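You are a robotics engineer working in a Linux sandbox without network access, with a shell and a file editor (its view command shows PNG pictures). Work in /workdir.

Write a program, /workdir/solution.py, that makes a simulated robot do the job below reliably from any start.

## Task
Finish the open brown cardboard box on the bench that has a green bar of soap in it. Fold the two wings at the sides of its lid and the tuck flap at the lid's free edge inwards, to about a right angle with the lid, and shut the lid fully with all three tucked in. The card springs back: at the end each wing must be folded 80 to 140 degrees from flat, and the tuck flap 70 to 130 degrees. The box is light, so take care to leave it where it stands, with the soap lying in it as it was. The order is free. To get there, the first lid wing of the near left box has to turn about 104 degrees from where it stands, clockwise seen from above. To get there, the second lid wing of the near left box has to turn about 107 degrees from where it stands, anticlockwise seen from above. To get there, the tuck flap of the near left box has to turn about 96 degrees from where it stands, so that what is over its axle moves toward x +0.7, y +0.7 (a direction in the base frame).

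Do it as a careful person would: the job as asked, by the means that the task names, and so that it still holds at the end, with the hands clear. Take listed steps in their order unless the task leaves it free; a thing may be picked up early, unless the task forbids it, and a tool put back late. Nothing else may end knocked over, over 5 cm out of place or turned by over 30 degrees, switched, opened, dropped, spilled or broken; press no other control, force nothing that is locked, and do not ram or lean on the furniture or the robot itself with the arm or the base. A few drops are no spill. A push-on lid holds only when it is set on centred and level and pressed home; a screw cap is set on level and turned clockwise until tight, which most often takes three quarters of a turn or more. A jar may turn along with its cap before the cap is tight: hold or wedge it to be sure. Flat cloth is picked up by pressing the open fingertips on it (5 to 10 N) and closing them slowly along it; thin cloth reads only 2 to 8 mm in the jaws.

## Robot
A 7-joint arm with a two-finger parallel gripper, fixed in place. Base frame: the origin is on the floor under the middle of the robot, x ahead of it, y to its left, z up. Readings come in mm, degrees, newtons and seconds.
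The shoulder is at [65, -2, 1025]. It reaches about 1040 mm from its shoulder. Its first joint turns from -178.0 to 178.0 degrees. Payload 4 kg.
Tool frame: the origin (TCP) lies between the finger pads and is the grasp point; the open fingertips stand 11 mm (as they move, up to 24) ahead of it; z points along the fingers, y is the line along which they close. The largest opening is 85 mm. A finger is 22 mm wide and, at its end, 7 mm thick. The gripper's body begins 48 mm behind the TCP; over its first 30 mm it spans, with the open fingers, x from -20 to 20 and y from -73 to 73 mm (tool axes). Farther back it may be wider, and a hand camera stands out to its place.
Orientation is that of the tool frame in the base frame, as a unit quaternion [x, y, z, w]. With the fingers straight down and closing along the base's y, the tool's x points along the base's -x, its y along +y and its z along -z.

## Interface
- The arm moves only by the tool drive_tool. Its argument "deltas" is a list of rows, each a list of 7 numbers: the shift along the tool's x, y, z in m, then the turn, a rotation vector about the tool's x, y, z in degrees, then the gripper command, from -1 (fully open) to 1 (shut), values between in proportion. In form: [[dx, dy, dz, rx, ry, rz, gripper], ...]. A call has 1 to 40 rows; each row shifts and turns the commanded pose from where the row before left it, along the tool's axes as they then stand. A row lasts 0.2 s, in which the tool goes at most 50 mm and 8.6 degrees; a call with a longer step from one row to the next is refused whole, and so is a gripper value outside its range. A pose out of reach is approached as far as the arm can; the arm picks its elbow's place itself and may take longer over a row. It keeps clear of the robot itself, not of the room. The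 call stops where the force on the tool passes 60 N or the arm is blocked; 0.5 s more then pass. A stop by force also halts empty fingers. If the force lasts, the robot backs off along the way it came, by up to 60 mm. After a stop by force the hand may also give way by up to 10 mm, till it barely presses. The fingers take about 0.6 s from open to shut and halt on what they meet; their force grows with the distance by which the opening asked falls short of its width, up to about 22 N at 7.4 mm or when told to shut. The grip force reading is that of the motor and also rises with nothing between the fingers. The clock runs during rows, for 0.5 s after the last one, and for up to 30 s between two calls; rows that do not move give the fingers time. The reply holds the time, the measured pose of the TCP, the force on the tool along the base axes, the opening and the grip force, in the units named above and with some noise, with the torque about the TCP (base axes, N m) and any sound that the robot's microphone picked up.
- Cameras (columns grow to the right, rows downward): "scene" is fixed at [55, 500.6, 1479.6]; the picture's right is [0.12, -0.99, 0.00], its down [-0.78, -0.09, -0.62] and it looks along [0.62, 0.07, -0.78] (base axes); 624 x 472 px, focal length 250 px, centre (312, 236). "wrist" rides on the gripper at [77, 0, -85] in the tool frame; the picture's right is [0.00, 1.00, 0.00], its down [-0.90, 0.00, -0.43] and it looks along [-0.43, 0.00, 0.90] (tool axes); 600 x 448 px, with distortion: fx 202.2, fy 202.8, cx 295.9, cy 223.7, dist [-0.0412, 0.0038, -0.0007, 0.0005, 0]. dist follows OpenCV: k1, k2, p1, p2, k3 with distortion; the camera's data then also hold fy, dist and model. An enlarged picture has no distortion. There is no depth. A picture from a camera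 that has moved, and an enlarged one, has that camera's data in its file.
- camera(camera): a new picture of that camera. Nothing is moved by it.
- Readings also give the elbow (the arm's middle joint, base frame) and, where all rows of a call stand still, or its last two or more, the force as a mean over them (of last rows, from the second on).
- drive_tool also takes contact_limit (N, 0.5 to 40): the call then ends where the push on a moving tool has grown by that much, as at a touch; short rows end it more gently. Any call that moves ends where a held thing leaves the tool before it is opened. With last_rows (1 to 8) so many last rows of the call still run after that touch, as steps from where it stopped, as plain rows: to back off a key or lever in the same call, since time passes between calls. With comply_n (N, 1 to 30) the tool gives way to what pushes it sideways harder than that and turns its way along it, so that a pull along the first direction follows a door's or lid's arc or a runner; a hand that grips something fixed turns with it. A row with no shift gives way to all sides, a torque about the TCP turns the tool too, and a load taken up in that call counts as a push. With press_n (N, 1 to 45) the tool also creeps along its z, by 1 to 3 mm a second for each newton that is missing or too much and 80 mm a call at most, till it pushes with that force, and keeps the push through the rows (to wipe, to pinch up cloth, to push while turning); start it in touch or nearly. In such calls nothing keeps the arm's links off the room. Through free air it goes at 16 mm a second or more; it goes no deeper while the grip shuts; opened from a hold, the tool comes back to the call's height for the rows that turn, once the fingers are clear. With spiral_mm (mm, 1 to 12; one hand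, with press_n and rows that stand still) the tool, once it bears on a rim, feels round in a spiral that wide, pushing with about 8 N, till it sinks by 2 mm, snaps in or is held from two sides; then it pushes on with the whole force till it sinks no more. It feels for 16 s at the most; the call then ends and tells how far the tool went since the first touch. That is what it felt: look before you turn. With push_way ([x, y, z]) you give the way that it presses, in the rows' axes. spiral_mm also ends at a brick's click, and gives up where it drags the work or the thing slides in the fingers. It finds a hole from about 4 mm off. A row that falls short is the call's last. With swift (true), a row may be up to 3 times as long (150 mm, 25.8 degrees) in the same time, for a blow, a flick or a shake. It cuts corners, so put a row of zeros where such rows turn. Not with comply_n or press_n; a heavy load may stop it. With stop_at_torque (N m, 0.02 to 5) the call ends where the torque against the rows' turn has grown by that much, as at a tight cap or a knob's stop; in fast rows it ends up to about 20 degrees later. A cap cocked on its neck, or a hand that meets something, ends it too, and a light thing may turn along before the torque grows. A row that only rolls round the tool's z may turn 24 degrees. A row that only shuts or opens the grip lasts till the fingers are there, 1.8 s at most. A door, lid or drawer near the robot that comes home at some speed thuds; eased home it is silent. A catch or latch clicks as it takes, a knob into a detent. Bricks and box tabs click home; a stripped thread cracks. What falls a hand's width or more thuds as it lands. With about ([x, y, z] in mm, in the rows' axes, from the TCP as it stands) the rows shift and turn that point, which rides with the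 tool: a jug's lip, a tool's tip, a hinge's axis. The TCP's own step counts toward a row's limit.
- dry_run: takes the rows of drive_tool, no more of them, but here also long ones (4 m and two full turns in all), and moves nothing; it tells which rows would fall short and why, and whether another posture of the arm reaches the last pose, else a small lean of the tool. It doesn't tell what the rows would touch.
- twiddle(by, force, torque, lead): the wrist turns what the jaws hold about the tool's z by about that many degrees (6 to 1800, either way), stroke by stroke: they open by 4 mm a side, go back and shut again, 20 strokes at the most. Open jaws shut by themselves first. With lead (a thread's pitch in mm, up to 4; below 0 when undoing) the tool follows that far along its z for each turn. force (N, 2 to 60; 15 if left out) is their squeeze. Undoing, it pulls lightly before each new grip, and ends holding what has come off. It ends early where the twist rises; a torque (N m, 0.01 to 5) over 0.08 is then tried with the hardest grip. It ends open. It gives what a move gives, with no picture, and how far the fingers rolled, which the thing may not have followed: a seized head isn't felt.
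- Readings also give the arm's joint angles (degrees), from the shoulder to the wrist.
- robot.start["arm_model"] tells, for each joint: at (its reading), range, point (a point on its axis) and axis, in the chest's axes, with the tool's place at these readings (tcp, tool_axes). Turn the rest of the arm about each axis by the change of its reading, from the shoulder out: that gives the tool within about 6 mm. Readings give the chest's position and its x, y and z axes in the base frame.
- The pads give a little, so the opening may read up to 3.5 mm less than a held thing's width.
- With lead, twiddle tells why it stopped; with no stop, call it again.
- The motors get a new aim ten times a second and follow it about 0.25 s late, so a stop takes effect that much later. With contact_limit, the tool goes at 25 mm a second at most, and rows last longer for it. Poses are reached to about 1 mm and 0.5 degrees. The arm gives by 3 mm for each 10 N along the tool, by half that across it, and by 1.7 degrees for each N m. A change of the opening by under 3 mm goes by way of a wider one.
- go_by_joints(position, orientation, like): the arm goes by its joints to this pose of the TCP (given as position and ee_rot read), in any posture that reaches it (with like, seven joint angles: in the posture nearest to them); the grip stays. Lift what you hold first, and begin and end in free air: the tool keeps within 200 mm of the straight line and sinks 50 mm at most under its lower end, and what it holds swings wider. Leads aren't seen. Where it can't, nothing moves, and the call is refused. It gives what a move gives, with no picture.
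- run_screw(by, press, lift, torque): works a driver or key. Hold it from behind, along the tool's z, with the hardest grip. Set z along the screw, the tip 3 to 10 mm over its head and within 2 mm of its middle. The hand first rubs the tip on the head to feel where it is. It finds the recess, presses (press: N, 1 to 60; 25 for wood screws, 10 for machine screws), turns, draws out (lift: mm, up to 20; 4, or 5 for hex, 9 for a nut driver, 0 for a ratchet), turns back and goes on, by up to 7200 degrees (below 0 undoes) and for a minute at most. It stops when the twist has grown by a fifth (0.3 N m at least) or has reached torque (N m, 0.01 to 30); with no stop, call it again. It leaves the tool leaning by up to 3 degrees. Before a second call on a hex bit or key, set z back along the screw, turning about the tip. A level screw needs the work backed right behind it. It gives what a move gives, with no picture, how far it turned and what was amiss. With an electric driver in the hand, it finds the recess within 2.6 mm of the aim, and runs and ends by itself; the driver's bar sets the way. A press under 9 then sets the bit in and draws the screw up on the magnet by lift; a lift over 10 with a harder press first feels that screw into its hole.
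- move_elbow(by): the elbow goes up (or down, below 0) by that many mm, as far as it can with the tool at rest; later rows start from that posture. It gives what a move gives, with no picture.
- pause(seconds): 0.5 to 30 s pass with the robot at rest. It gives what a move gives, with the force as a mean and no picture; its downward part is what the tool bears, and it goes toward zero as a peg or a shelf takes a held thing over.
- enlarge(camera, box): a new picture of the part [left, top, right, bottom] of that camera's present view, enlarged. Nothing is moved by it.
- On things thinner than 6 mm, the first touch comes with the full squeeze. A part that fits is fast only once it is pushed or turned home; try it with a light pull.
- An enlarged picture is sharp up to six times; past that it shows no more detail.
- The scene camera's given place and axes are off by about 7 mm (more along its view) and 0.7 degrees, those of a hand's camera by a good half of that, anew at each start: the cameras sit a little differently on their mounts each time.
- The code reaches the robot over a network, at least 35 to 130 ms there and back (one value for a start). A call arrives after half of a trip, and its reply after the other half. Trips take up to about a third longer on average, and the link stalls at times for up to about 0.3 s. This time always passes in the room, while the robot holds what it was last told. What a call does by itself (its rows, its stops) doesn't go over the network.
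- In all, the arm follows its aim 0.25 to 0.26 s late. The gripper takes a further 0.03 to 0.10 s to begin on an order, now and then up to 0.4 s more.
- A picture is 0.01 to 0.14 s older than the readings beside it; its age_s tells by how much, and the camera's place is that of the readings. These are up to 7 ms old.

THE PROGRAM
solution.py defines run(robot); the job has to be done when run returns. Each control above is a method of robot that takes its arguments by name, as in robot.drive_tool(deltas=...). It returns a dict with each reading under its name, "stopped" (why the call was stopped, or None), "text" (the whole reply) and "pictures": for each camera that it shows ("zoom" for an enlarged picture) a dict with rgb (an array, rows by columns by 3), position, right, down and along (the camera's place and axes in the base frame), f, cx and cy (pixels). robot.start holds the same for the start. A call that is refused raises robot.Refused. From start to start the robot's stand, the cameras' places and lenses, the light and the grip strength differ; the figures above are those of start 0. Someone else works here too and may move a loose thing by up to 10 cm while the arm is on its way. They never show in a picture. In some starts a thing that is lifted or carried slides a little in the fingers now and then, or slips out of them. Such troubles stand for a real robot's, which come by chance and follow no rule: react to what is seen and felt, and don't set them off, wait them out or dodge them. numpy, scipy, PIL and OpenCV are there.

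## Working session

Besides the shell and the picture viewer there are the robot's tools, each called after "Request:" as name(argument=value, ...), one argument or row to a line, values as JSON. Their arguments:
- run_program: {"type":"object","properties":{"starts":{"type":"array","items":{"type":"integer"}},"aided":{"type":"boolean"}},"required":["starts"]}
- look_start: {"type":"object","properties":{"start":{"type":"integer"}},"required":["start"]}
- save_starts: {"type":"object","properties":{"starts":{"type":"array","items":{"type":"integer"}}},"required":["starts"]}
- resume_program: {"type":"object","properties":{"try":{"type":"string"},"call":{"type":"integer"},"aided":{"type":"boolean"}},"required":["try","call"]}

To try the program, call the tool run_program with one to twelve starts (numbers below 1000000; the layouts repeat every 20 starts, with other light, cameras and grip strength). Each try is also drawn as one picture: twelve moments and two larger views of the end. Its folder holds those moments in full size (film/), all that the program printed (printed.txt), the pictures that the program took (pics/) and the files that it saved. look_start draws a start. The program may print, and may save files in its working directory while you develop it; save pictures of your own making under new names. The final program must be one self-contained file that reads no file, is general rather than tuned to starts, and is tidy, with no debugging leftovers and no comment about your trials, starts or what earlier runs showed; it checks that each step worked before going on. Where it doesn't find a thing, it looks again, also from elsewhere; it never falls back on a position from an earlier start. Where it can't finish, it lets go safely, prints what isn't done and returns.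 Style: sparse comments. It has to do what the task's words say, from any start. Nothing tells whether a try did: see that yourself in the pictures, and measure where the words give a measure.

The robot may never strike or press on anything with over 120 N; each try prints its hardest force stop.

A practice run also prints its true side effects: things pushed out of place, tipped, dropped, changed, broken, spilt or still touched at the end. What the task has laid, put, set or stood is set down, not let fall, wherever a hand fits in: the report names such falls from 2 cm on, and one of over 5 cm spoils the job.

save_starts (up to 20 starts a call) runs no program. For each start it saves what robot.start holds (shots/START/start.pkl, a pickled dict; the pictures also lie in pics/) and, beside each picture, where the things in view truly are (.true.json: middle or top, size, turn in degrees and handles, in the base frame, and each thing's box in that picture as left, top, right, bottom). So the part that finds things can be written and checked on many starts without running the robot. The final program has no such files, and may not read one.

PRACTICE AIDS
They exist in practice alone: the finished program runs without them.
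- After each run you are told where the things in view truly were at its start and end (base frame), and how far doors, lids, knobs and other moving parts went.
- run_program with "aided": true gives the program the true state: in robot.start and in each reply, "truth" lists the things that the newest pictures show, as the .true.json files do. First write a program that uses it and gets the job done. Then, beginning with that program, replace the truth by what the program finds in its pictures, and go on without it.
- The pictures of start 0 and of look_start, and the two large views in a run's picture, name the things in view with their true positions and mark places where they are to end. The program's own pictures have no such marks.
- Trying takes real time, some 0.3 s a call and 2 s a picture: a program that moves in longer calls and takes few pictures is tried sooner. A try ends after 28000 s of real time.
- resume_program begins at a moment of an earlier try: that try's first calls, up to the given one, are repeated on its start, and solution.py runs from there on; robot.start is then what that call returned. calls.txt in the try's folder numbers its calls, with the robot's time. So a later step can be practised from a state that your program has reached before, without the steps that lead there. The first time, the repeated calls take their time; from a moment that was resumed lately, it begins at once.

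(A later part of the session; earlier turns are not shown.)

Request:
run_program(
  starts=[100,101,102,103,104,105,106,107,108,109,110,111],
)

```text
start 100: the program ran to its end; ended at 224 s after 94 calls; force stops 0; side effects: none; picture: runs/015_start100/film.png
truly, at the start (base frame, mm): first lid wing of the near left box middle [499.0, 409.0, 819.0], turned to 6.0 degrees (shut 90.0, open 0.0); second lid wing of the near left box middle [621.0, 286.0, 819.0], turned to 3.0 degrees (shut 90.0, open 0.0); tuck flap of the near left box middle [553.0, 341.0, 884.0], turned to 4.0 degrees (shut 90.0, open 0.0); lid of the near left box middle [558.0, 346.0, 823.0], turned to -8.0 degrees (shut 90.0, open -10.0); back wall of the near left box middle [563.0, 351.0, 748.0], turned to 90.0 degrees (shut 90.0, open 0.0); first side wall of the near left box middle [550.0, 440.0, 748.0], turned to 90.5 degrees (shut 90.0, open 0.0); rim fold of the near left box middle [637.0, 425.0, 775.0], turned to 90.0 degrees (shut 90.0, open 0.0); bar of soap middle [601.0, 389.0, 736.0], turned -45.0 degrees; second side wall of the near left box middle [652.0, 338.0, 748.0], turned to 90.5 degrees (shut 90.0, open 0.0); cardboard box middle [601.0, 389.0, 721.0], turned 45.0 degrees; locking flap of the near left box middle [636.0, 423.0, 748.0], turned to 90.0 degrees (shut 90.0, open 0.0); front wall of the near left box middle [639.0, 427.0, 748.0], turned to 89.6 degrees (shut 90.0, open 0.0)
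truly, at the end (base frame, mm): first lid wing of the near left box middle [551.0, 430.0, 758.0], turned to 110.7 degrees (shut 90.0, open 0.0); tuck flap of the near left box middle [630.0, 418.0, 763.0], turned to 118.4 degrees (shut 90.0, open 0.0); lid of the near left box middle [599.0, 387.0, 775.0], turned to 89.1 degrees (shut 90.0, open -10.0); rim fold of the near left box middle [637.0, 425.0, 775.0], turned to 89.9 degrees (shut 90.0, open 0.0); first side wall of the near left box middle [549.0, 440.0, 748.0], turned to 89.1 degrees (shut 90.0, open 0.0); first back ear of the near left box middle [529.0, 391.0, 748.0], turned to 93.5 degrees (shut 90.0, open 0.0); first front ear of the near left box middle [600.0, 462.0, 749.0], turned to 89.2 degrees (shut 90.0, open 0.0); back wall of the near left box middle [563.0, 352.0, 748.0], turned to 90.9 degrees (shut 90.0, open 0.0); locking flap of the near left box middle [635.0, 424.0, 748.0], turned to 89.9 degrees (shut 90.0, open 0.0); front wall of the near left box middle [639.0, 427.0, 748.0], turned to 89.5 degrees (shut 90.0, open 0.0); cardboard box middle [601.0, 389.0, 721.0], turned 45.0 degrees; second side wall of the near left box middle [652.0, 338.0, 748.0], turned to 89.1 degrees (shut 90.0, open 0.0); first side wall of the spare box middle [232.0, 645.0, 748.0], turned to 89.1 degrees (shut 90.0, open 0.0)
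truly, parts that move: first lid wing of the near left box turns from 90 (shut) to 0 (open) degrees: 6 at the start, 6 to 110.7 on the way, 110.7 at the end; second lid wing of the near left box turns from 90 (shut) to 0 (open) degrees: 3 at the start, 3 to 110.9 on the way, 110.9 at the end; tuck flap of the near left box turns from 90 (shut) to 0 (open) degrees: 4 at the start, 3.3 to 126.3 on the way, 118.4 at the end; lid of the near left box turns from 90 (shut) to -10 (open) degrees: -8 at the start, -16.5 to 89.1 on the way, 89.1 at the end; back wall of the near left box turns from 90 (shut) to 0 (open) degrees: 90 at the start, 88.1 to 91 on the way, 90.9 at the end; first side wall of the near left box turns from 90 (shut) to 0 (open) degrees: 90.5 at the start, 89.1 to 90.5 on the way, 89.1 at the end; rim fold of the near left box turns from 90 (shut) to 0 (open) degrees: 90 at the start, 89.9 to 90 on the way, 89.9 at the end; second side wall of the near left box turns from 90 (shut) to 0 (open) degrees: 90.5 at the start, 89.1 to 90.5 on the way, 89.1 at the end
The box is shut, with its wings and tuck flap inside.

start 101: the program ran to its end; ended at 187 s after 80 calls; force stops 0; side effects: none; picture: runs/015_start101/film.png
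truly, at the start (base frame, mm): first lid wing of the near left box middle [428.0, 480.0, 819.0], turned to 6.0 degrees (shut 90.0, open 0.0); second lid wing of the near left box middle [550.0, 357.0, 819.0], turned to 3.0 degrees (shut 90.0, open 0.0); tuck flap of the near left box middle [482.0, 412.0, 884.0], turned to 4.0 degrees (shut 90.0, open 0.0); lid of the near left box middle [488.0, 417.0, 823.0], turned to -8.0 degrees (shut 90.0, open -10.0)
truly, at the end (base frame, mm): first lid wing of the near left box middle [479.0, 499.0, 758.0], turned to 109.5 degrees (shut 90.0, open 0.0); tuck flap of the near left box middle [561.0, 491.0, 762.0], turned to 104.6 degrees (shut 90.0, open 0.0); lid of the near left box middle [528.0, 457.0, 775.0], turned to 89.1 degrees (shut 90.0, open -10.0); rim fold of the near left box middle [566.0, 496.0, 775.0], turned to 89.9 degrees (shut 90.0, open 0.0); first side wall of the near left box middle [478.0, 510.0, 748.0], turned to 89.1 degrees (shut 90.0, open 0.0); first back ear of the near left box middle [457.0, 460.0, 748.0], turned to 93.5 degrees (shut 90.0, open 0.0); first front ear of the near left box middle [529.0, 532.0, 749.0], turned to 89.1 degrees (shut 90.0, open 0.0); back wall of the near left box middle [493.0, 421.0, 748.0], turned to 90.9 degrees (shut 90.0, open 0.0); locking flap of the near left box middle [564.0, 494.0, 748.0], turned to 89.9 degrees (shut 90.0, open 0.0); front wall of the near left box middle [567.0, 497.0, 748.0], turned to 89.4 degrees (shut 90.0, open 0.0); cardboard box middle [530.0, 459.0, 721.0], turned 46.0 degrees; second side wall of the near left box middle [582.0, 408.0, 748.0], turned to 89.1 degrees (shut 90.0, open 0.0)
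truly, parts that move: first lid wing of the near left box turns from 90 (shut) to 0 (open) degrees: 6 at the start, 6 to 109.5 on the way, 109.5 at the end; second lid wing of the near left box turns from 90 (shut) to 0 (open) degrees: 3 at the start, 3 to 109.8 on the way, 109.8 at the end; tuck flap of the near left box turns from 90 (shut) to 0 (open) degrees: 4 at the start, 3.6 to 115.8 on the way, 104.6 at the end; lid of the near left box turns from 90 (shut) to -10 (open) degrees: -8 at the start, -13.3 to 89.1 on the way, 89.1 at the end; rim fold of the near left box turns from 90 (shut) to 0 (open) degrees: 90 at the start, 89.9 to 90 on the way, 89.9 at the end; back wall of the near left box turns from 90 (shut) to 0 (open) degrees: 90 at the start, 88.3 to 91 on the way, 90.9 at the end; first side wall of the near left box turns from 90 (shut) to 0 (open) degrees: 90.5 at the start, 89.1 to 90.5 on the way, 89.1 at the end; second side wall of the near left box turns from 90 (shut) to 0 (open) degrees: 90.5 at the start, 89.1 to 90.5 on the way, 89.1 at the end
The box is shut, with its wings and tuck flap inside.

start 102: the program ran to its end; ended at 196 s after 79 calls; force stops 0; side effects: none; picture: runs/015_start102/film.png
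truly, at the start (base frame, mm): first lid wing of the near left box middle [464.0, 445.0, 819.0], turned to 6.0 degrees (shut 90.0, open 0.0); second lid wing of the near left box middle [585.0, 322.0, 819.0], turned to 3.0 degrees (shut 90.0, open 0.0); tuck flap of the near left box middle [518.0, 376.0, 884.0], turned to 4.0 degrees (shut 90.0, open 0.0); lid of the near left box middle [523.0, 382.0, 823.0], turned to -8.0 degrees (shut 90.0, open -10.0)
truly, at the end (base frame, mm): first lid wing of the near left box middle [514.0, 464.0, 758.0], turned to 109.9 degrees (shut 90.0, open 0.0); tuck flap of the near left box middle [594.0, 453.0, 762.0], turned to 114.7 degrees (shut 90.0, open 0.0); lid of the near left box middle [563.0, 421.0, 775.0], turned to 89.1 degrees (shut 90.0, open -10.0); rim fold of the near left box middle [601.0, 459.0, 775.0], turned to 89.9 degrees (shut 90.0, open 0.0); first side wall of the near left box middle [513.0, 474.0, 748.0], turned to 89.1 degrees (shut 90.0, open 0.0); first back ear of the near left box middle [492.0, 424.0, 748.0], turned to 91.8 degrees (shut 90.0, open 0.0); first front ear of the near left box middle [564.0, 496.0, 749.0], turned to 89.2 degrees (shut 90.0, open 0.0); back wall of the near left box middle [527.0, 385.0, 748.0], turned to 90.9 degrees (shut 90.0, open 0.0); locking flap of the near left box middle [599.0, 457.0, 748.0], turned to 89.9 degrees (shut 90.0, open 0.0); front wall of the near left box middle [602.0, 461.0, 748.0], turned to 89.5 degrees (shut 90.0, open 0.0); cardboard box middle [564.0, 423.0, 721.0], turned 45.0 degrees; second side wall of the near left box middle [616.0, 371.0, 748.0], turned to 89.1 degrees (shut 90.0, open 0.0)
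truly, parts that move: first lid wing of the near left box turns from 90 (shut) to 0 (open) degrees: 6 at the start, 6 to 109.9 on the way, 109.9 at the end; second lid wing of the near left box turns from 90 (shut) to 0 (open) degrees: 3 at the start, 3 to 108.6 on the way, 108.6 at the end; tuck flap of the near left box turns from 90 (shut) to 0 (open) degrees: 4 at the start, 2.6 to 124.5 on the way, 114.7 at the end; lid of the near left box turns from 90 (shut) to -10 (open) degrees: -8 at the start, -12.1 to 89.1 on the way, 89.1 at the end; rim fold of the near left box turns from 90 (shut) to 0 (open) degrees: 90 at the start, 89.9 to 90 on the way, 89.9 at the end; second side wall of the near left box turns from 90 (shut) to 0 (open) degrees: 90.5 at the start, 89.1 to 90.5 on the way, 89.1 at the end; locking flap of the near left box turns from 90 (shut) to 0 (open) degrees: 90 at the start, 89.9 to 90 on the way, 89.9 at the end; back wall of the near left box turns from 90 (shut) to 0 (open) degrees: 90 at the start, 85.2 to 91 on the way, 90.9 at the end
The box is shut, with its wings and tuck flap inside.

start 103: the program ran to its end; ended at 189 s after 79 calls; force stops 0; side effects: none; picture: runs/015_start103/film.png
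truly, at the start (base frame, mm): first lid wing of the near left box middle [499.0, 409.0, 819.0], turned to 6.0 degrees (shut 90.0, open 0.0); second lid wing of the near left box middle [620.0, 287.0, 819.0], turned to 3.0 degrees (shut 90.0, open 0.0); tuck flap of the near left box middle [553.0, 341.0, 884.0], turned to 4.0 degrees (shut 90.0, open 0.0); lid of the near left box middle [558.0, 347.0, 823.0], turned to -8.0 degrees (shut 90.0, open -10.0)
truly, at the end (base frame, mm): first lid wing of the near left box middle [550.0, 431.0, 758.0], turned to 110.9 degrees (shut 90.0, open 0.0); tuck flap of the near left box middle [629.0, 419.0, 763.0], turned to 117.6 degrees (shut 90.0, open 0.0); lid of the near left box middle [598.0, 388.0, 775.0], turned to 89.1 degrees (shut 90.0, open -10.0); rim fold of the near left box middle [636.0, 426.0, 775.0], turned to 89.9 degrees (shut 90.0, open 0.0); first side wall of the near left box middle [548.0, 441.0, 748.0], turned to 89.1 degrees (shut 90.0, open 0.0); first back ear of the near left box middle [527.0, 392.0, 748.0], turned to 93.1 degrees (shut 90.0, open 0.0); first front ear of the near left box middle [600.0, 463.0, 749.0], turned to 89.2 degrees (shut 90.0, open 0.0); back wall of the near left box middle [562.0, 353.0, 748.0], turned to 91.0 degrees (shut 90.0, open 0.0); locking flap of the near left box middle [634.0, 424.0, 748.0], turned to 89.9 degrees (shut 90.0, open 0.0); front wall of the near left box middle [638.0, 427.0, 748.0], turned to 89.5 degrees (shut 90.0, open 0.0); cardboard box middle [599.0, 390.0, 721.0], turned 45.0 degrees; second side wall of the near left box middle [650.0, 338.0, 748.0], turned to 89.1 degrees (shut 90.0, open 0.0)
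truly, parts that move: first lid wing of the near left box turns from 90 (shut) to 0 (open) degrees: 6 at the start, 6 to 110.9 on the way, 110.9 at the end; second lid wing of the near left box turns from 90 (shut) to 0 (open) degrees: 3 at the start, 3 to 109.9 on the way, 109.9 at the end; tuck flap of the near left box turns from 90 (shut) to 0 (open) degrees: 4 at the start, 2.9 to 127.4 on the way, 117.6 at the end; lid of the near left box turns from 90 (shut) to -10 (open) degrees: -8 at the start, -14.5 to 89.1 on the way, 89.1 at the end; rim fold of the near left box turns from 90 (shut) to 0 (open) degrees: 90 at the start, 89.9 to 90 on the way, 89.9 at the end; back wall of the near left box turns from 90 (shut) to 0 (open) degrees: 90 at the start, 89 to 91 on the way, 91 at the end; first side wall of the near left box turns from 90 (shut) to 0 (open) degrees: 90.5 at the start, 89.1 to 90.5 on the way, 89.1 at the end; locking flap of the near left box turns from 90 (shut) to 0 (open) degrees: 90 at the start, 89.9 to 90 on the way, 89.9 at the end
The box is shut, with its wings and tuck flap inside.

start 104: the program ran to its end; ended at 193 s after 80 calls; force stops 0; side effects: none; picture: runs/015_start104/film.png
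truly, at the start (base frame, mm): first lid wing of the near left box middle [428.0, 480.0, 819.0], turned to 6.0 degrees (shut 90.0, open 0.0); second lid wing of the near left box middle [550.0, 357.0, 819.0], turned to 3.0 degrees (shut 90.0, open 0.0); tuck flap of the near left box middle [482.0, 412.0, 884.0], turned to 4.0 degrees (shut 90.0, open 0.0); lid of the near left box middle [488.0, 417.0, 823.0], turned to -8.0 degrees (shut 90.0, open -10.0); back wall of the near left box middle [493.0, 422.0, 748.0], turned to 90.0 degrees (shut 90.0, open 0.0); second side wall of the near left box middle [581.0, 409.0, 748.0], turned to 90.5 degrees (shut 90.0, open 0.0)
truly, at the end (base frame, mm): first lid wing of the near left box middle [480.0, 499.0, 758.0], turned to 111.0 degrees (shut 90.0, open 0.0); tuck flap of the near left box middle [561.0, 489.0, 762.0], turned to 110.8 degrees (shut 90.0, open 0.0); lid of the near left box middle [529.0, 457.0, 775.0], turned to 89.1 degrees (shut 90.0, open -10.0); rim fold of the near left box middle [567.0, 495.0, 775.0], turned to 89.9 degrees (shut 90.0, open 0.0); first side wall of the near left box middle [479.0, 509.0, 748.0], turned to 89.1 degrees (shut 90.0, open 0.0); first back ear of the near left box middle [458.0, 460.0, 748.0], turned to 92.9 degrees (shut 90.0, open 0.0); first front ear of the near left box middle [530.0, 531.0, 749.0], turned to 89.2 degrees (shut 90.0, open 0.0); back wall of the near left box middle [493.0, 421.0, 748.0], turned to 90.9 degrees (shut 90.0, open 0.0); locking flap of the near left box middle [565.0, 493.0, 748.0], turned to 89.9 degrees (shut 90.0, open 0.0); front wall of the near left box middle [568.0, 496.0, 748.0], turned to 89.5 degrees (shut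 90.0, open 0.0); cardboard box middle [530.0, 458.0, 721.0], turned 45.0 degrees; second side wall of the near left box middle [582.0, 407.0, 748.0], turned to 89.1 degrees (shut 90.0, open 0.0)
truly, parts that move: first lid wing of the near left box turns from 90 (shut) to 0 (open) degrees: 6 at the start, 6 to 111 on the way, 111 at the end; second lid wing of the near left box turns from 90 (shut) to 0 (open) degrees: 3 at the start, 3 to 109.9 on the way, 109.9 at the end; tuck flap of the near left box turns from 90 (shut) to 0 (open) degrees: 4 at the start, 2.9 to 121.7 on the way, 110.8 at the end; lid of the near left box turns from 90 (shut) to -10 (open) degrees: -8 at the start, -16.2 to 89.1 on the way, 89.1 at the end; back wall of the near left box turns from 90 (shut) to 0 (open) degrees: 90 at the start, 88.5 to 91 on the way, 90.9 at the end; second side wall of the near left box turns from 90 (shut) to 0 (open) degrees: 90.5 at the start, 89.1 to 90.5 on the way, 89.1 at the end; rim fold of the near left box turns from 90 (shut) to 0 (open) degrees: 90 at the start, 89.9 to 90 on the way, 89.9 at the end; first side wall of the near left box turns from 90 (shut) to 0 (open) degrees: 90.5 at the start, 89.1 to 90.5 on the way, 89.1 at the end
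The box is shut, with its wings and tuck flap inside.

start 105: the program ran to its end; ended at 190 s after 79 calls; force stops 0; side effects: none; picture: runs/015_start105/film.png
truly, at the start (base frame, mm): first lid wing of the near left box middle [464.0, 445.0, 819.0], turned to 6.0 degrees (shut 90.0, open 0.0); second lid wing of the near left box middle [585.0, 322.0, 819.0], turned to 3.0 degrees (shut 90.0, open 0.0); tuck flap of the near left box middle [517.0, 376.0, 884.0], turned to 4.0 degrees (shut 90.0, open 0.0); lid of the near left box middle [523.0, 382.0, 823.0], turned to -8.0 degrees (shut 90.0, open -10.0); back wall of the near left box middle [528.0, 387.0, 748.0], turned to 90.0 degrees (shut 90.0, open 0.0)
truly, at the end (base frame, mm): first lid wing of the near left box middle [514.0, 462.0, 758.0], turned to 108.6 degrees (shut 90.0, open 0.0); tuck flap of the near left box middle [594.0, 452.0, 763.0], turned to 120.3 degrees (shut 90.0, open 0.0); lid of the near left box middle [564.0, 420.0, 775.0], turned to 89.1 degrees (shut 90.0, open -10.0); rim fold of the near left box middle [601.0, 459.0, 775.0], turned to 89.9 degrees (shut 90.0, open 0.0); first side wall of the near left box middle [513.0, 472.0, 748.0], turned to 89.1 degrees (shut 90.0, open 0.0); first back ear of the near left box middle [493.0, 422.0, 748.0], turned to 92.9 degrees (shut 90.0, open 0.0); first front ear of the near left box middle [563.0, 495.0, 749.0], turned to 89.2 degrees (shut 90.0, open 0.0); back wall of the near left box middle [529.0, 384.0, 748.0], turned to 90.9 degrees (shut 90.0, open 0.0); locking flap of the near left box middle [599.0, 457.0, 748.0], turned to 89.9 degrees (shut 90.0, open 0.0); front wall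 of the near left box middle [602.0, 460.0, 748.0], turned to 89.5 degrees (shut 90.0, open 0.0); cardboard box middle [565.0, 422.0, 721.0], turned 46.0 degrees; second side wall of the near left box middle [618.0, 372.0, 748.0], turned to 89.1 degrees (shut 90.0, open 0.0); first side wall of the spare box middle [196.0, 681.0, 748.0], turned to 89.1 degrees (shut 90.0, open 0.0)
truly, parts that move: first lid wing of the near left box turns from 90 (shut) to 0 (open) degrees: 6 at the start, 5.6 to 108.6 on the way, 108.6 at the end; second lid wing of the near left box turns from 90 (shut) to 0 (open) degrees: 3 at the start, 3 to 109.4 on the way, 109.4 at the end; tuck flap of the near left box turns from 90 (shut) to 0 (open) degrees: 4 at the start, 2.5 to 128.1 on the way, 120.3 at the end; lid of the near left box turns from 90 (shut) to -10 (open) degrees: -8 at the start, -13.6 to 89.1 on the way, 89.1 at the end; back wall of the near left box turns from 90 (shut) to 0 (open) degrees: 90 at the start, 86.4 to 91 on the way, 90.9 at the end; rim fold of the near left box turns from 90 (shut) to 0 (open) degrees: 90 at the start, 89.9 to 90 on the way, 89.9 at the end; first side wall of the near left box turns from 90 (shut) to 0 (open) degrees: 90.5 at the start, 89.1 to 90.5 on the way, 89.1 at the end; second side wall of the near left box turns from 90 (shut) to 0 (open) degrees: 90.5 at the start, 89.1 to 90.5 on the way, 89.1 at the end
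The box is shut, with its wings and tuck flap inside.

start 106: the program ran to its end; ended at 188 s after 80 calls; force stops 0; side effects: none; picture: runs/015_start106/film.png
truly, at the start (base frame, mm): first lid wing of the near left box middle [499.0, 409.0, 819.0], turned to 6.0 degrees (shut 90.0, open 0.0); second lid wing of the near left box middle [621.0, 286.0, 819.0], turned to 3.0 degrees (shut 90.0, open 0.0); tuck flap of the near left box middle [553.0, 341.0, 884.0], turned to 4.0 degrees (shut 90.0, open 0.0); lid of the near left box middle [558.0, 346.0, 823.0], turned to -8.0 degrees (shut 90.0, open -10.0); first lid wing of the spare box middle [235.0, 652.0, 757.0], turned to 90.0 degrees (shut 90.0, open 0.0); first side wall of the near left box middle [550.0, 440.0, 748.0], turned to 90.5 degrees (shut 90.0, open 0.0); first side wall of the spare box middle [232.0, 645.0, 748.0], turned to 89.1 degrees (shut 90.0, open 0.0); back wall of the near left box middle [563.0, 351.0, 748.0], turned to 90.0 degrees (shut 90.0, open 0.0); rim fold of the spare box middle [144.0, 660.0, 775.0], turned to 89.9 degrees (shut 90.0, open 0.0); tuck flap of the spare box middle [147.0, 663.0, 762.0], turned to 90.0 degrees (shut 90.0, open 0.0); lid of the spare box middle [182.0, 699.0, 775.0], turned to 90.0 degrees (shut 90.0, open -10.0); front wall of the spare box middle [143.0, 659.0, 748.0], turned to 89.6 degrees (shut 90.0, open 0.0)
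truly, at the end (base frame, mm): first lid wing of the near left box middle [550.0, 428.0, 758.0], turned to 109.7 degrees (shut 90.0, open 0.0); tuck flap of the near left box middle [630.0, 417.0, 762.0], turned to 115.4 degrees (shut 90.0, open 0.0); lid of the near left box middle [599.0, 386.0, 775.0], turned to 89.1 degrees (shut 90.0, open -10.0); rim fold of the near left box middle [637.0, 424.0, 775.0], turned to 89.9 degrees (shut 90.0, open 0.0); first side wall of the near left box middle [549.0, 439.0, 748.0], turned to 89.1 degrees (shut 90.0, open 0.0); first back ear of the near left box middle [528.0, 389.0, 748.0], turned to 93.0 degrees (shut 90.0, open 0.0); first front ear of the near left box middle [600.0, 460.0, 749.0], turned to 89.2 degrees (shut 90.0, open 0.0); back wall of the near left box middle [563.0, 350.0, 748.0], turned to 90.9 degrees (shut 90.0, open 0.0); locking flap of the near left box middle [635.0, 422.0, 748.0], turned to 89.9 degrees (shut 90.0, open 0.0); front wall of the near left box middle [638.0, 425.0, 748.0], turned to 89.5 degrees (shut 90.0, open 0.0); cardboard box middle [600.0, 387.0, 721.0], turned 45.0 degrees; second side wall of the near left box middle [652.0, 336.0, 748.0], turned to 89.1 degrees (shut 90.0, open 0.0); first side wall of the spare box middle [232.0, 645.0, 748.0], turned to 89.1 degrees (shut 90.0, open 0.0)
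truly, parts that move: first lid wing of the near left box turns from 90 (shut) to 0 (open) degrees: 6 at the start, 6 to 109.7 on the way, 109.7 at the end; second lid wing of the near left box turns from 90 (shut) to 0 (open) degrees: 3 at the start, 3 to 109.6 on the way, 109.6 at the end; tuck flap of the near left box turns from 90 (shut) to 0 (open) degrees: 4 at the start, 2.2 to 122.4 on the way, 115.4 at the end; lid of the near left box turns from 90 (shut) to -10 (open) degrees: -8 at the start, -15.4 to 89.1 on the way, 89.1 at the end; first lid wing of the spare box turns from 90 (shut) to 0 (open) degrees: 90 at the start, 90 to 90 on the way, 90 at the end; first side wall of the near left box turns from 90 (shut) to 0 (open) degrees: 90.5 at the start, 89.1 to 90.5 on the way, 89.1 at the end; first side wall of the spare box turns from 90 (shut) to 0 (open) degrees: 89.1 at the start, 89.1 to 89.1 on the way, 89.1 at the end; back wall of the near left box turns from 90 (shut) to 0 (open) degrees: 90 at the start, 88.2 to 91 on the way, 90.9 at the end
The box is shut, with its wings and tuck flap inside.

start 107: the program ran to its end; ended at 190 s after 80 calls; force stops 0; side effects: none; picture: runs/015_start107/film.png
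truly, at the start (base frame, mm): first lid wing of the near left box middle [428.0, 480.0, 819.0], turned to 6.0 degrees (shut 90.0, open 0.0); second lid wing of the near left box middle [550.0, 357.0, 819.0], turned to 3.0 degrees (shut 90.0, open 0.0); tuck flap of the near left box middle [482.0, 412.0, 884.0], turned to 4.0 degrees (shut 90.0, open 0.0); lid of the near left box middle [488.0, 417.0, 823.0], turned to -8.0 degrees (shut 90.0, open -10.0); back wall of the near left box middle [493.0, 422.0, 748.0], turned to 90.0 degrees (shut 90.0, open 0.0); second side wall of the near left box middle [581.0, 409.0, 748.0], turned to 90.5 degrees (shut 90.0, open 0.0); rim fold of the near left box middle [566.0, 496.0, 775.0], turned to 90.0 degrees (shut 90.0, open 0.0); bar of soap middle [530.0, 460.0, 736.0], turned -45.0 degrees; cardboard box middle [530.0, 460.0, 721.0], turned 45.0 degrees; locking flap of the near left box middle [565.0, 494.0, 748.0], turned to 90.0 degrees (shut 90.0, open 0.0); front wall of the near left box middle [568.0, 498.0, 748.0], turned to 89.6 degrees (shut 90.0, open 0.0); first side wall of the near left box middle [479.0, 511.0, 748.0], turned to 90.5 degrees (shut 90.0, open 0.0)
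truly, at the end (base frame, mm): first lid wing of the near left box middle [479.0, 499.0, 758.0], turned to 108.0 degrees (shut 90.0, open 0.0); tuck flap of the near left box middle [561.0, 489.0, 762.0], turned to 105.9 degrees (shut 90.0, open 0.0); lid of the near left box middle [529.0, 456.0, 775.0], turned to 89.1 degrees (shut 90.0, open -10.0); rim fold of the near left box middle [566.0, 495.0, 775.0], turned to 89.9 degrees (shut 90.0, open 0.0); first side wall of the near left box middle [479.0, 509.0, 748.0], turned to 89.1 degrees (shut 90.0, open 0.0); first back ear of the near left box middle [458.0, 459.0, 748.0], turned to 93.3 degrees (shut 90.0, open 0.0); first front ear of the near left box middle [529.0, 531.0, 749.0], turned to 89.1 degrees (shut 90.0, open 0.0); back wall of the near left box middle [493.0, 420.0, 748.0], turned to 91.0 degrees (shut 90.0, open 0.0); locking flap of the near left box middle [565.0, 493.0, 748.0], turned to 89.9 degrees (shut 90.0, open 0.0); front wall of the near left box middle [568.0, 496.0, 748.0], turned to 89.4 degrees (shut 90.0, open 0.0); cardboard box middle [530.0, 458.0, 721.0], turned 45.0 degrees; second side wall of the near left box middle [582.0, 407.0, 748.0], turned to 89.1 degrees (shut 90.0, open 0.0); first side wall of the spare box middle [161.0, 716.0, 748.0], turned to 89.1 degrees (shut 90.0, open 0.0)
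truly, parts that move: first lid wing of the near left box turns from 90 (shut) to 0 (open) degrees: 6 at the start, 6 to 108.4 on the way, 108 at the end; second lid wing of the near left box turns from 90 (shut) to 0 (open) degrees: 3 at the start, 3 to 111.3 on the way, 111.3 at the end; tuck flap of the near left box turns from 90 (shut) to 0 (open) degrees: 4 at the start, 2.6 to 117.4 on the way, 105.9 at the end; lid of the near left box turns from 90 (shut) to -10 (open) degrees: -8 at the start, -18.1 to 89.1 on the way, 89.1 at the end; back wall of the near left box turns from 90 (shut) to 0 (open) degrees: 90 at the start, 88.1 to 91 on the way, 91 at the end; second side wall of the near left box turns from 90 (shut) to 0 (open) degrees: 90.5 at the start, 89.1 to 90.5 on the way, 89.1 at the end; rim fold of the near left box turns from 90 (shut) to 0 (open) degrees: 90 at the start, 89.9 to 90 on the way, 89.9 at the end; locking flap of the near left box turns from 90 (shut) to 0 (open) degrees: 90 at the start, 89.9 to 90 on the way, 89.9 at the end
The box is shut, with its wings and tuck flap inside.

start 108: the program ran to its end; ended at 194 s after 80 calls; force stops 0; side effects: none; picture: runs/015_start108/film.png
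truly, at the start (base frame, mm): first lid wing of the near left box middle [464.0, 445.0, 819.0], turned to 6.0 degrees (shut 90.0, open 0.0); second lid wing of the near left box middle [585.0, 322.0, 819.0], turned to 3.0 degrees (shut 90.0, open 0.0); tuck flap of the near left box middle [517.0, 376.0, 884.0], turned to 4.0 degrees (shut 90.0, open 0.0); lid of the near left box middle [523.0, 382.0, 823.0], turned to -8.0 degrees (shut 90.0, open -10.0); back wall of the near left box middle [528.0, 387.0, 748.0], turned to 90.0 degrees (shut 90.0, open 0.0); second side wall of the near left box middle [616.0, 374.0, 748.0], turned to 90.5 degrees (shut 90.0, open 0.0); first back ear of the near left box middle [493.0, 425.0, 748.0], turned to 90.0 degrees (shut 90.0, open 0.0); rim fold of the near left box middle [602.0, 461.0, 775.0], turned to 90.0 degrees (shut 90.0, open 0.0); bar of soap middle [566.0, 424.0, 736.0], turned -45.0 degrees; cardboard box middle [566.0, 424.0, 721.0], turned 45.0 degrees; locking flap of the near left box middle [600.0, 459.0, 748.0], turned to 90.0 degrees (shut 90.0, open 0.0); front wall of the near left box middle [603.0, 462.0, 748.0], turned to 89.6 degrees (shut 90.0, open 0.0); first side wall of the near left box middle [515.0, 475.0, 748.0], turned to 90.5 degrees (shut 90.0, open 0.0)
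truly, at the end (base frame, mm): first lid wing of the near left box middle [515.0, 465.0, 758.0], turned to 108.7 degrees (shut 90.0, open 0.0); tuck flap of the near left box middle [596.0, 455.0, 762.0], turned to 114.8 degrees (shut 90.0, open 0.0); lid of the near left box middle [565.0, 423.0, 775.0], turned to 89.1 degrees (shut 90.0, open -10.0); rim fold of the near left box middle [602.0, 462.0, 775.0], turned to 89.9 degrees (shut 90.0, open 0.0); first side wall of the near left box middle [514.0, 475.0, 748.0], turned to 89.1 degrees (shut 90.0, open 0.0); first back ear of the near left box middle [495.0, 425.0, 748.0], turned to 93.5 degrees (shut 90.0, open 0.0); first front ear of the near left box middle [565.0, 498.0, 749.0], turned to 89.2 degrees (shut 90.0, open 0.0); back wall of the near left box middle [530.0, 387.0, 748.0], turned to 90.9 degrees (shut 90.0, open 0.0); locking flap of the near left box middle [601.0, 460.0, 748.0], turned to 89.9 degrees (shut 90.0, open 0.0); front wall of the near left box middle [604.0, 463.0, 748.0], turned to 89.5 degrees (shut 90.0, open 0.0); cardboard box middle [567.0, 425.0, 721.0], turned 46.0 degrees; second side wall of the near left box middle [619.0, 374.0, 748.0], turned to 89.1 degrees (shut 90.0, open 0.0)
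truly, parts that move: first lid wing of the near left box turns from 90 (shut) to 0 (open) degrees: 6 at the start, 6 to 108.7 on the way, 108.7 at the end; second lid wing of the near left box turns from 90 (shut) to 0 (open) degrees: 3 at the start, 3 to 111.2 on the way, 110.3 at the end; tuck flap of the near left box turns from 90 (shut) to 0 (open) degrees: 4 at the start, 2.7 to 125.2 on the way, 114.8 at the end; lid of the near left box turns from 90 (shut) to -10 (open) degrees: -8 at the start, -12.4 to 89.1 on the way, 89.1 at the end; back wall of the near left box turns from 90 (shut) to 0 (open) degrees: 90 at the start, 87.8 to 91 on the way, 90.9 at the end; second side wall of the near left box turns from 90 (shut) to 0 (open) degrees: 90.5 at the start, 89.1 to 90.5 on the way, 89.1 at the end; first back ear of the near left box turns from 90 (shut) to 0 (open) degrees: 90 at the start, 90 to 93.5 on the way, 93.5 at the end; rim fold of the near left box turns from 90 (shut) to 0 (open) degrees: 90 at the start, 89.9 to 90 on the way, 89.9 at the end
The box is shut, with its wings and tuck flap inside.

start 109: the program ran to its end; ended at 217 s after 94 calls; force stops 0; side effects: none; picture: runs/015_start109/film.png
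truly, at the start (base frame, mm): first lid wing of the near left box middle [499.0, 409.0, 819.0], turned to 6.0 degrees (shut 90.0, open 0.0); second lid wing of the near left box middle [620.0, 287.0, 819.0], turned to 3.0 degrees (shut 90.0, open 0.0); tuck flap of the near left box middle [553.0, 341.0, 884.0], turned to 4.0 degrees (shut 90.0, open 0.0); lid of the near left box middle [558.0, 347.0, 823.0], turned to -8.0 degrees (shut 90.0, open -10.0); back wall of the near left box middle [563.0, 351.0, 748.0], turned to 90.0 degrees (shut 90.0, open 0.0); first side wall of the near left box middle [550.0, 440.0, 748.0], turned to 90.5 degrees (shut 90.0, open 0.0)
truly, at the end (base frame, mm): first lid wing of the near left box middle [549.0, 431.0, 758.0], turned to 110.2 degrees (shut 90.0, open 0.0); tuck flap of the near left box middle [628.0, 419.0, 763.0], turned to 118.4 degrees (shut 90.0, open 0.0); lid of the near left box middle [597.0, 388.0, 775.0], turned to 89.1 degrees (shut 90.0, open -10.0); rim fold of the near left box middle [635.0, 426.0, 775.0], turned to 89.9 degrees (shut 90.0, open 0.0); first side wall of the near left box middle [548.0, 442.0, 748.0], turned to 89.1 degrees (shut 90.0, open 0.0); first back ear of the near left box middle [526.0, 392.0, 748.0], turned to 93.3 degrees (shut 90.0, open 0.0); first front ear of the near left box middle [599.0, 463.0, 749.0], turned to 89.2 degrees (shut 90.0, open 0.0); back wall of the near left box middle [561.0, 353.0, 748.0], turned to 90.9 degrees (shut 90.0, open 0.0); locking flap of the near left box middle [634.0, 424.0, 748.0], turned to 89.9 degrees (shut 90.0, open 0.0); front wall of the near left box middle [637.0, 427.0, 748.0], turned to 89.5 degrees (shut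 90.0, open 0.0); cardboard box middle [599.0, 390.0, 721.0], turned 44.0 degrees; second side wall of the near left box middle [649.0, 338.0, 748.0], turned to 89.1 degrees (shut 90.0, open 0.0)
truly, parts that move: first lid wing of the near left box turns from 90 (shut) to 0 (open) degrees: 6 at the start, 6 to 110.2 on the way, 110.2 at the end; second lid wing of the near left box turns from 90 (shut) to 0 (open) degrees: 3 at the start, 3 to 110.3 on the way, 110.3 at the end; tuck flap of the near left box turns from 90 (shut) to 0 (open) degrees: 4 at the start, 2.6 to 127.6 on the way, 118.4 at the end; lid of the near left box turns from 90 (shut) to -10 (open) degrees: -8 at the start, -15.6 to 89.1 on the way, 89.1 at the end; back wall of the near left box turns from 90 (shut) to 0 (open) degrees: 90 at the start, 87.6 to 91 on the way, 90.9 at the end; first side wall of the near left box turns from 90 (shut) to 0 (open) degrees: 90.5 at the start, 89.1 to 90.5 on the way, 89.1 at the end; rim fold of the near left box turns from 90 (shut) to 0 (open) degrees: 90 at the start, 89.9 to 90 on the way, 89.9 at the end; locking flap of the near left box turns from 90 (shut) to 0 (open) degrees: 90 at the start, 89.9 to 90 on the way, 89.9 at the end
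The box is shut, with its wings and tuck flap inside.

start 110: the program ran to its end; ended at 190 s after 79 calls; force stops 0; side effects: none; picture: runs/015_start110/film.png
truly, at the start (base frame, mm): first lid wing of the near left box middle [428.0, 480.0, 819.0], turned to 6.0 degrees (shut 90.0, open 0.0); second lid wing of the near left box middle [550.0, 357.0, 819.0], turned to 3.0 degrees (shut 90.0, open 0.0); tuck flap of the near left box middle [482.0, 412.0, 884.0], turned to 4.0 degrees (shut 90.0, open 0.0); lid of the near left box middle [488.0, 417.0, 823.0], turned to -8.0 degrees (shut 90.0, open -10.0)
truly, at the end (base frame, mm): first lid wing of the near left box middle [479.0, 500.0, 758.0], turned to 111.0 degrees (shut 90.0, open 0.0); tuck flap of the near left box middle [559.0, 489.0, 763.0], turned to 115.9 degrees (shut 90.0, open 0.0); lid of the near left box middle [527.0, 458.0, 775.0], turned to 89.1 degrees (shut 90.0, open -10.0); rim fold of the near left box middle [565.0, 496.0, 775.0], turned to 89.9 degrees (shut 90.0, open 0.0); first side wall of the near left box middle [477.0, 511.0, 748.0], turned to 89.1 degrees (shut 90.0, open 0.0); first back ear of the near left box middle [457.0, 461.0, 748.0], turned to 93.6 degrees (shut 90.0, open 0.0); first front ear of the near left box middle [528.0, 532.0, 749.0], turned to 89.2 degrees (shut 90.0, open 0.0); back wall of the near left box middle [492.0, 422.0, 748.0], turned to 90.9 degrees (shut 90.0, open 0.0); locking flap of the near left box middle [563.0, 494.0, 748.0], turned to 89.9 degrees (shut 90.0, open 0.0); front wall of the near left box middle [567.0, 497.0, 748.0], turned to 89.5 degrees (shut 90.0, open 0.0); cardboard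 box middle [529.0, 459.0, 721.0], turned 45.0 degrees; second side wall of the near left box middle [580.0, 408.0, 748.0], turned to 89.1 degrees (shut 90.0, open 0.0); first lid wing of the spare box middle [164.0, 723.0, 757.0], turned to 90.0 degrees (shut 90.0, open 0.0); first side wall of the spare box middle [161.0, 716.0, 748.0], turned to 89.1 degrees (shut 90.0, open 0.0)
truly, parts that move: first lid wing of the near left box turns from 90 (shut) to 0 (open) degrees: 6 at the start, 6 to 111 on the way, 111 at the end; second lid wing of the near left box turns from 90 (shut) to 0 (open) degrees: 3 at the start, 3 to 110.6 on the way, 110.4 at the end; tuck flap of the near left box turns from 90 (shut) to 0 (open) degrees: 4 at the start, 3.7 to 124.6 on the way, 115.9 at the end; lid of the near left box turns from 90 (shut) to -10 (open) degrees: -8 at the start, -17.2 to 89.1 on the way, 89.1 at the end; rim fold of the near left box turns from 90 (shut) to 0 (open) degrees: 90 at the start, 89.9 to 90 on the way, 89.9 at the end; second side wall of the near left box turns from 90 (shut) to 0 (open) degrees: 90.5 at the start, 89.1 to 90.5 on the way, 89.1 at the end; locking flap of the near left box turns from 90 (shut) to 0 (open) degrees: 90 at the start, 89.9 to 90 on the way, 89.9 at the end; back wall of the near left box turns from 90 (shut) to 0 (open) degrees: 90 at the start, 88.9 to 91 on the way, 90.9 at the end
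The box is shut, with its wings and tuck flap inside.

start 111: the program ran to its end; ended at 189 s after 79 calls; force stops 0; side effects: none; picture: runs/015_start111/film.png
truly, at the start (base frame, mm): first lid wing of the near left box middle [464.0, 445.0, 819.0], turned to 6.0 degrees (shut 90.0, open 0.0); second lid wing of the near left box middle [585.0, 322.0, 819.0], turned to 3.0 degrees (shut 90.0, open 0.0); tuck flap of the near left box middle [518.0, 376.0, 884.0], turned to 4.0 degrees (shut 90.0, open 0.0); lid of the near left box middle [523.0, 382.0, 823.0], turned to -8.0 degrees (shut 90.0, open -10.0); back wall of the near left box middle [528.0, 387.0, 748.0], turned to 90.0 degrees (shut 90.0, open 0.0); first side wall of the near left box middle [515.0, 475.0, 748.0], turned to 90.5 degrees (shut 90.0, open 0.0); bar of soap middle [566.0, 424.0, 736.0], turned -45.0 degrees; rim fold of the near left box middle [602.0, 461.0, 775.0], turned to 90.0 degrees (shut 90.0, open 0.0); cardboard box middle [566.0, 424.0, 721.0], turned 45.0 degrees; second side wall of the near left box middle [617.0, 373.0, 748.0], turned to 90.5 degrees (shut 90.0, open 0.0)
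truly, at the end (base frame, mm): first lid wing of the near left box middle [514.0, 463.0, 758.0], turned to 111.4 degrees (shut 90.0, open 0.0); tuck flap of the near left box middle [594.0, 453.0, 762.0], turned to 111.6 degrees (shut 90.0, open 0.0); lid of the near left box middle [562.0, 421.0, 775.0], turned to 89.1 degrees (shut 90.0, open -10.0); rim fold of the near left box middle [600.0, 459.0, 775.0], turned to 89.9 degrees (shut 90.0, open 0.0); first side wall of the near left box middle [512.0, 474.0, 748.0], turned to 89.1 degrees (shut 90.0, open 0.0); first back ear of the near left box middle [491.0, 424.0, 748.0], turned to 92.3 degrees (shut 90.0, open 0.0); first front ear of the near left box middle [563.0, 496.0, 749.0], turned to 89.2 degrees (shut 90.0, open 0.0); back wall of the near left box middle [526.0, 386.0, 748.0], turned to 90.9 degrees (shut 90.0, open 0.0); locking flap of the near left box middle [598.0, 457.0, 748.0], turned to 89.9 degrees (shut 90.0, open 0.0); front wall of the near left box middle [602.0, 461.0, 748.0], turned to 89.5 degrees (shut 90.0, open 0.0); cardboard box middle [564.0, 423.0, 721.0], turned 45.0 degrees; second side wall of the near left box middle [615.0, 371.0, 748.0], turned to 89.1 degrees (shut 90.0, open 0.0)
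truly, parts that move: first lid wing of the near left box turns from 90 (shut) to 0 (open) degrees: 6 at the start, 6 to 111.4 on the way, 111.4 at the end; second lid wing of the near left box turns from 90 (shut) to 0 (open) degrees: 3 at the start, 3 to 110 on the way, 110 at the end; tuck flap of the near left box turns from 90 (shut) to 0 (open) degrees: 4 at the start, 2.7 to 122.4 on the way, 111.6 at the end; lid of the near left box turns from 90 (shut) to -10 (open) degrees: -8 at the start, -14.8 to 89.1 on the way, 89.1 at the end; back wall of the near left box turns from 90 (shut) to 0 (open) degrees: 90 at the start, 88.9 to 91 on the way, 90.9 at the end; first side wall of the near left box turns from 90 (shut) to 0 (open) degrees: 90.5 at the start, 89.1 to 90.5 on the way, 89.1 at the end; rim fold of the near left box turns from 90 (shut) to 0 (open) degrees: 90 at the start, 89.9 to 90 on the way, 89.9 at the end; second side wall of the near left box turns from 90 (shut) to 0 (open) degrees: 90.5 at the start, 89.1 to 90.5 on the way, 89.1 at the end
The box is shut, with its wings and tuck flap inside.
```

View /workdir/runs/015_start100/film.png

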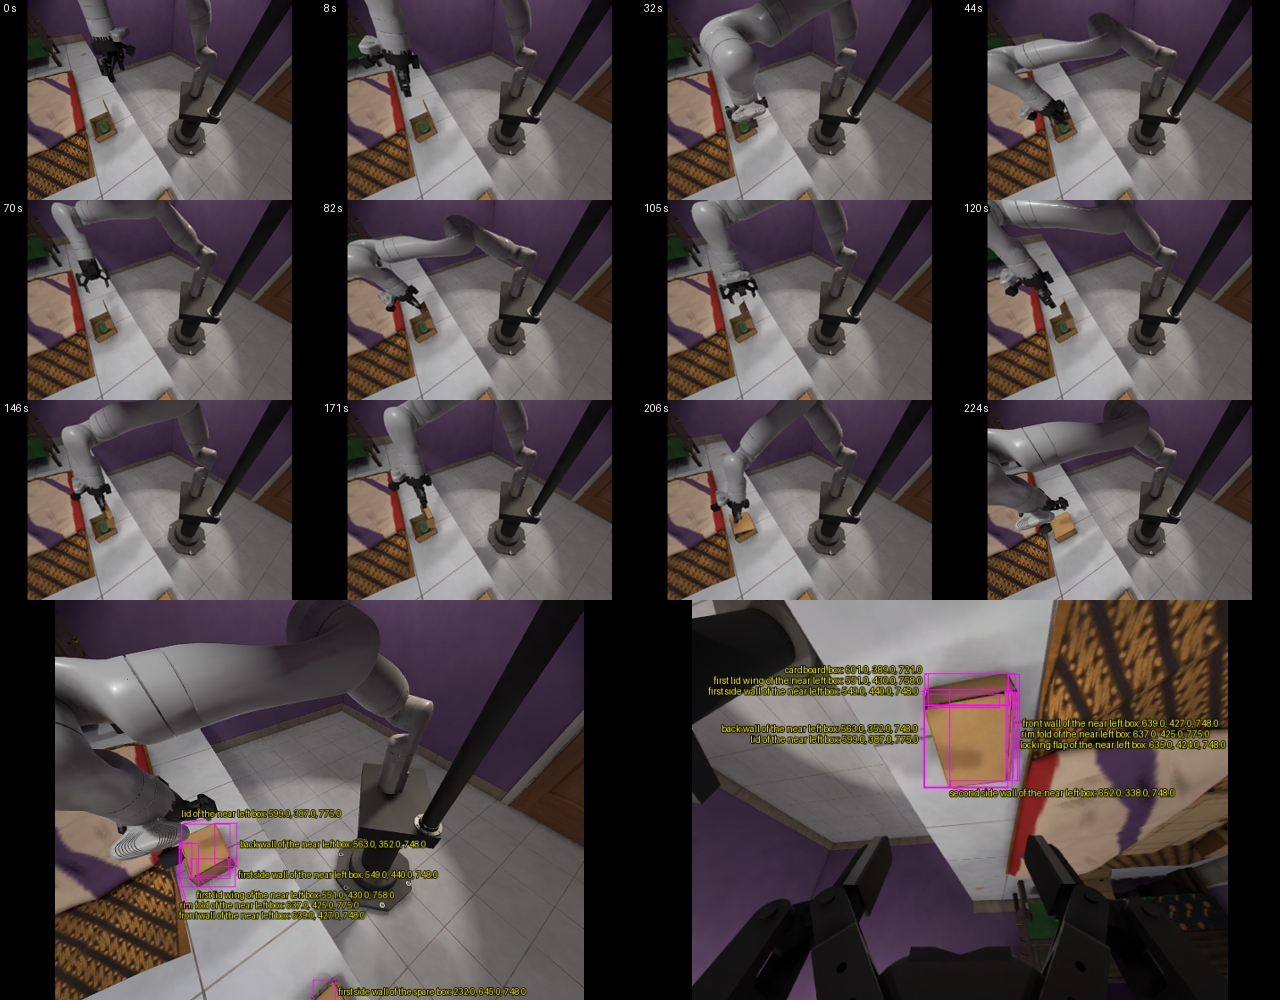

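```bash
cd /workdir && ls runs/015_start100 runs/015_start100/pics | head -80; cut -c1-150 runs/015_start100/calls.txt
```

```text
runs/015_start100:
calls.txt
film
film.png
pics
printed.txt
solution.py

runs/015_start100/pics:
000_scene.json
000_scene.png
000_wrist.json
000_wrist.png
001_scene.json
001_scene.png
004_wrist.json
004_wrist.png
006_zoom.json
006_zoom.png
009_zoom.json
009_zoom.png
011_zoom.json
011_zoom.png
014_zoom.json
014_zoom.png
017_zoom.json
017_zoom.png
028_zoom.json
028_zoom.png
030_zoom.json
030_zoom.png
033_zoom.json
033_zoom.png
036_zoom.json
036_zoom.png
047_zoom.json
047_zoom.png
049_zoom.json
049_zoom.png
052_zoom.json
052_zoom.png
055_zoom.json
055_zoom.png
065_zoom.json
065_zoom.png
067_zoom.json
067_zoom.png
070_zoom.json
070_zoom.png
073_zoom.json
073_zoom.png
083_zoom.json
083_zoom.png
086_zoom.json
086_zoom.png
088_zoom.json
088_zoom.png
091_zoom.json
091_zoom.png
100_zoom.json
100_zoom.png
102_zoom.json
102_zoom.png
105_zoom.json
105_zoom.png
107_zoom.json
107_zoom.png
114_zoom.json
114_zoom.png
116_zoom.json
116_zoom.png
119_zoom.json
119_zoom.png
1 0.2 s camera
2 8.0 s go_by_joints
3 8.1 s camera
4 9.3 s go_by_joints
5 9.6 s enlarge
6 16.2 s drive_tool
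7 16.4 s enlarge
8 20.2 s drive_tool
9 20.4 s enlarge
10 26.6 s drive_tool
11 26.7 s enlarge
12 32.1 s drive_tool
13 32.3 s enlarge
14 33.8 s drive_tool
15 36.7 s drive_tool
16 37.9 s drive_tool
17 43.6 s drive_tool
18 44.9 s drive_tool
19 46.8 s drive_tool
20 49.3 s drive_tool
21 49.5 s enlarge
22 53.2 s drive_tool
23 53.4 s enlarge
24 59.7 s drive_tool
25 59.9 s enlarge
26 70.4 s drive_tool
27 70.5 s enlarge
28 72.1 s drive_tool
29 75.0 s drive_tool
30 76.2 s drive_tool
31 82.1 s drive_tool
32 83.4 s drive_tool
33 85.1 s drive_tool
34 87.4 s drive_tool
35 87.5 s enlarge
36 91.6 s drive_tool
37 91.7 s enlarge
38 98.3 s drive_tool
39 98.4 s enlarge
40 105.0 s drive_tool
41 105.1 s enlarge
42 106.7 s drive_tool
43 109.0 s drive_tool
44 110.2 s drive_tool
45 112.8 s drive_tool
46 114.0 s drive_tool
47 115.3 s drive_tool
48 119.8 s drive_tool
49 119.9 s enlarge
50 123.7 s drive_tool
51 123.8 s enlarge
52 130.2 s drive_tool
53 130.4 s enlarge
54 138.2 s drive_tool
55 138.3 s enlarge
56 140.2 s drive_tool
57 141.2 s drive_tool
58 144.3 s drive_tool
59 145.7 s drive_tool
60 146.8 s drive_tool
61 148.2 s drive_tool
62 150.2 s move_elbow
63 152.8 s drive_tool
64 153.0 s enlarge
65 156.8 s drive_tool
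66 156.9 s enlarge
67 163.1 s drive_tool
68 163.3 s enlarge
69 170.7 s drive_tool
70 170.8 s enlarge
71 172.7 s drive_tool
72 173.7 s drive_tool
73 174.8 s drive_tool
74 176.4 s drive_tool
75 177.5 s drive_tool
76 178.9 s drive_tool
77 181.6 s drive_tool
78 181.7 s enlarge
79 185.5 s drive_tool
80 185.7 s enlarge
81 192.1 s drive_tool
82 192.2 s enlarge
83 198.9 s drive_tool
84 199.0 s enlarge
85 200.8 s drive_tool
86 205.9 s drive_tool
87 208.6 s drive_tool
88 210.3 s drive_tool
89 212.8 s drive_tool
90 213.0 s enlarge
91 216.8 s drive_tool
92 216.9 s enlarge
93 223.4 s drive_tool
94 223.6 s enlarge
```

```bash
cd /workdir && python3 - <<'EOF'
import glob
from PIL import Image, ImageDraw
W,H=400,300
m=Image.new("RGB",(W*4,H*3))
for i,s in enumerate(range(100,112)):
    f=sorted(glob.glob(f"runs/015_start{s}/pics/*_zoom.png"))[-3 if i%2 else -1]
    im=Image.open(f).convert("RGB").resize((W,H))
    ImageDraw.Draw(im).text((4,4),str(s),fill=(255,255,0))
    m.paste(im,((i%4)*W,(i//4)*H))
m.save("dev/final_montage.png")
EOF
for s in $(seq 100 111); do cmp solution.py runs/015_start$s/solution.py; echo $s $(grep -c move_elbow runs/015_start$s/calls.txt) $(cat runs/015_start$s/printed.txt); done; cut -d' ' -f4 runs/015_start109/calls.txt | tr '\n' ' ' | sed 's/drive_tool/d/g; s/enlarge/E/g'
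```

```text
100 1 The box is shut, with its wings and tuck flap inside.
101 1 The box is shut, with its wings and tuck flap inside.
102 0 The box is shut, with its wings and tuck flap inside.
103 0 The box is shut, with its wings and tuck flap inside.
104 1 The box is shut, with its wings and tuck flap inside.
105 0 The box is shut, with its wings and tuck flap inside.
106 1 The box is shut, with its wings and tuck flap inside.
107 1 The box is shut, with its wings and tuck flap inside.
108 1 The box is shut, with its wings and tuck flap inside.
109 1 The box is shut, with its wings and tuck flap inside.
110 0 The box is shut, with its wings and tuck flap inside.
111 0 The box is shut, with its wings and tuck flap inside.
camera go_by_joints camera go_by_joints E d E d E d E d E d d d d d d d E d E d E d E d d d d d d d E d E d E d E d d d d d d d E d E d E d E d d d d d d move_elbow d E d E d E d E d d d d d d d E d E d E d E d d d d d E d E d E 
```

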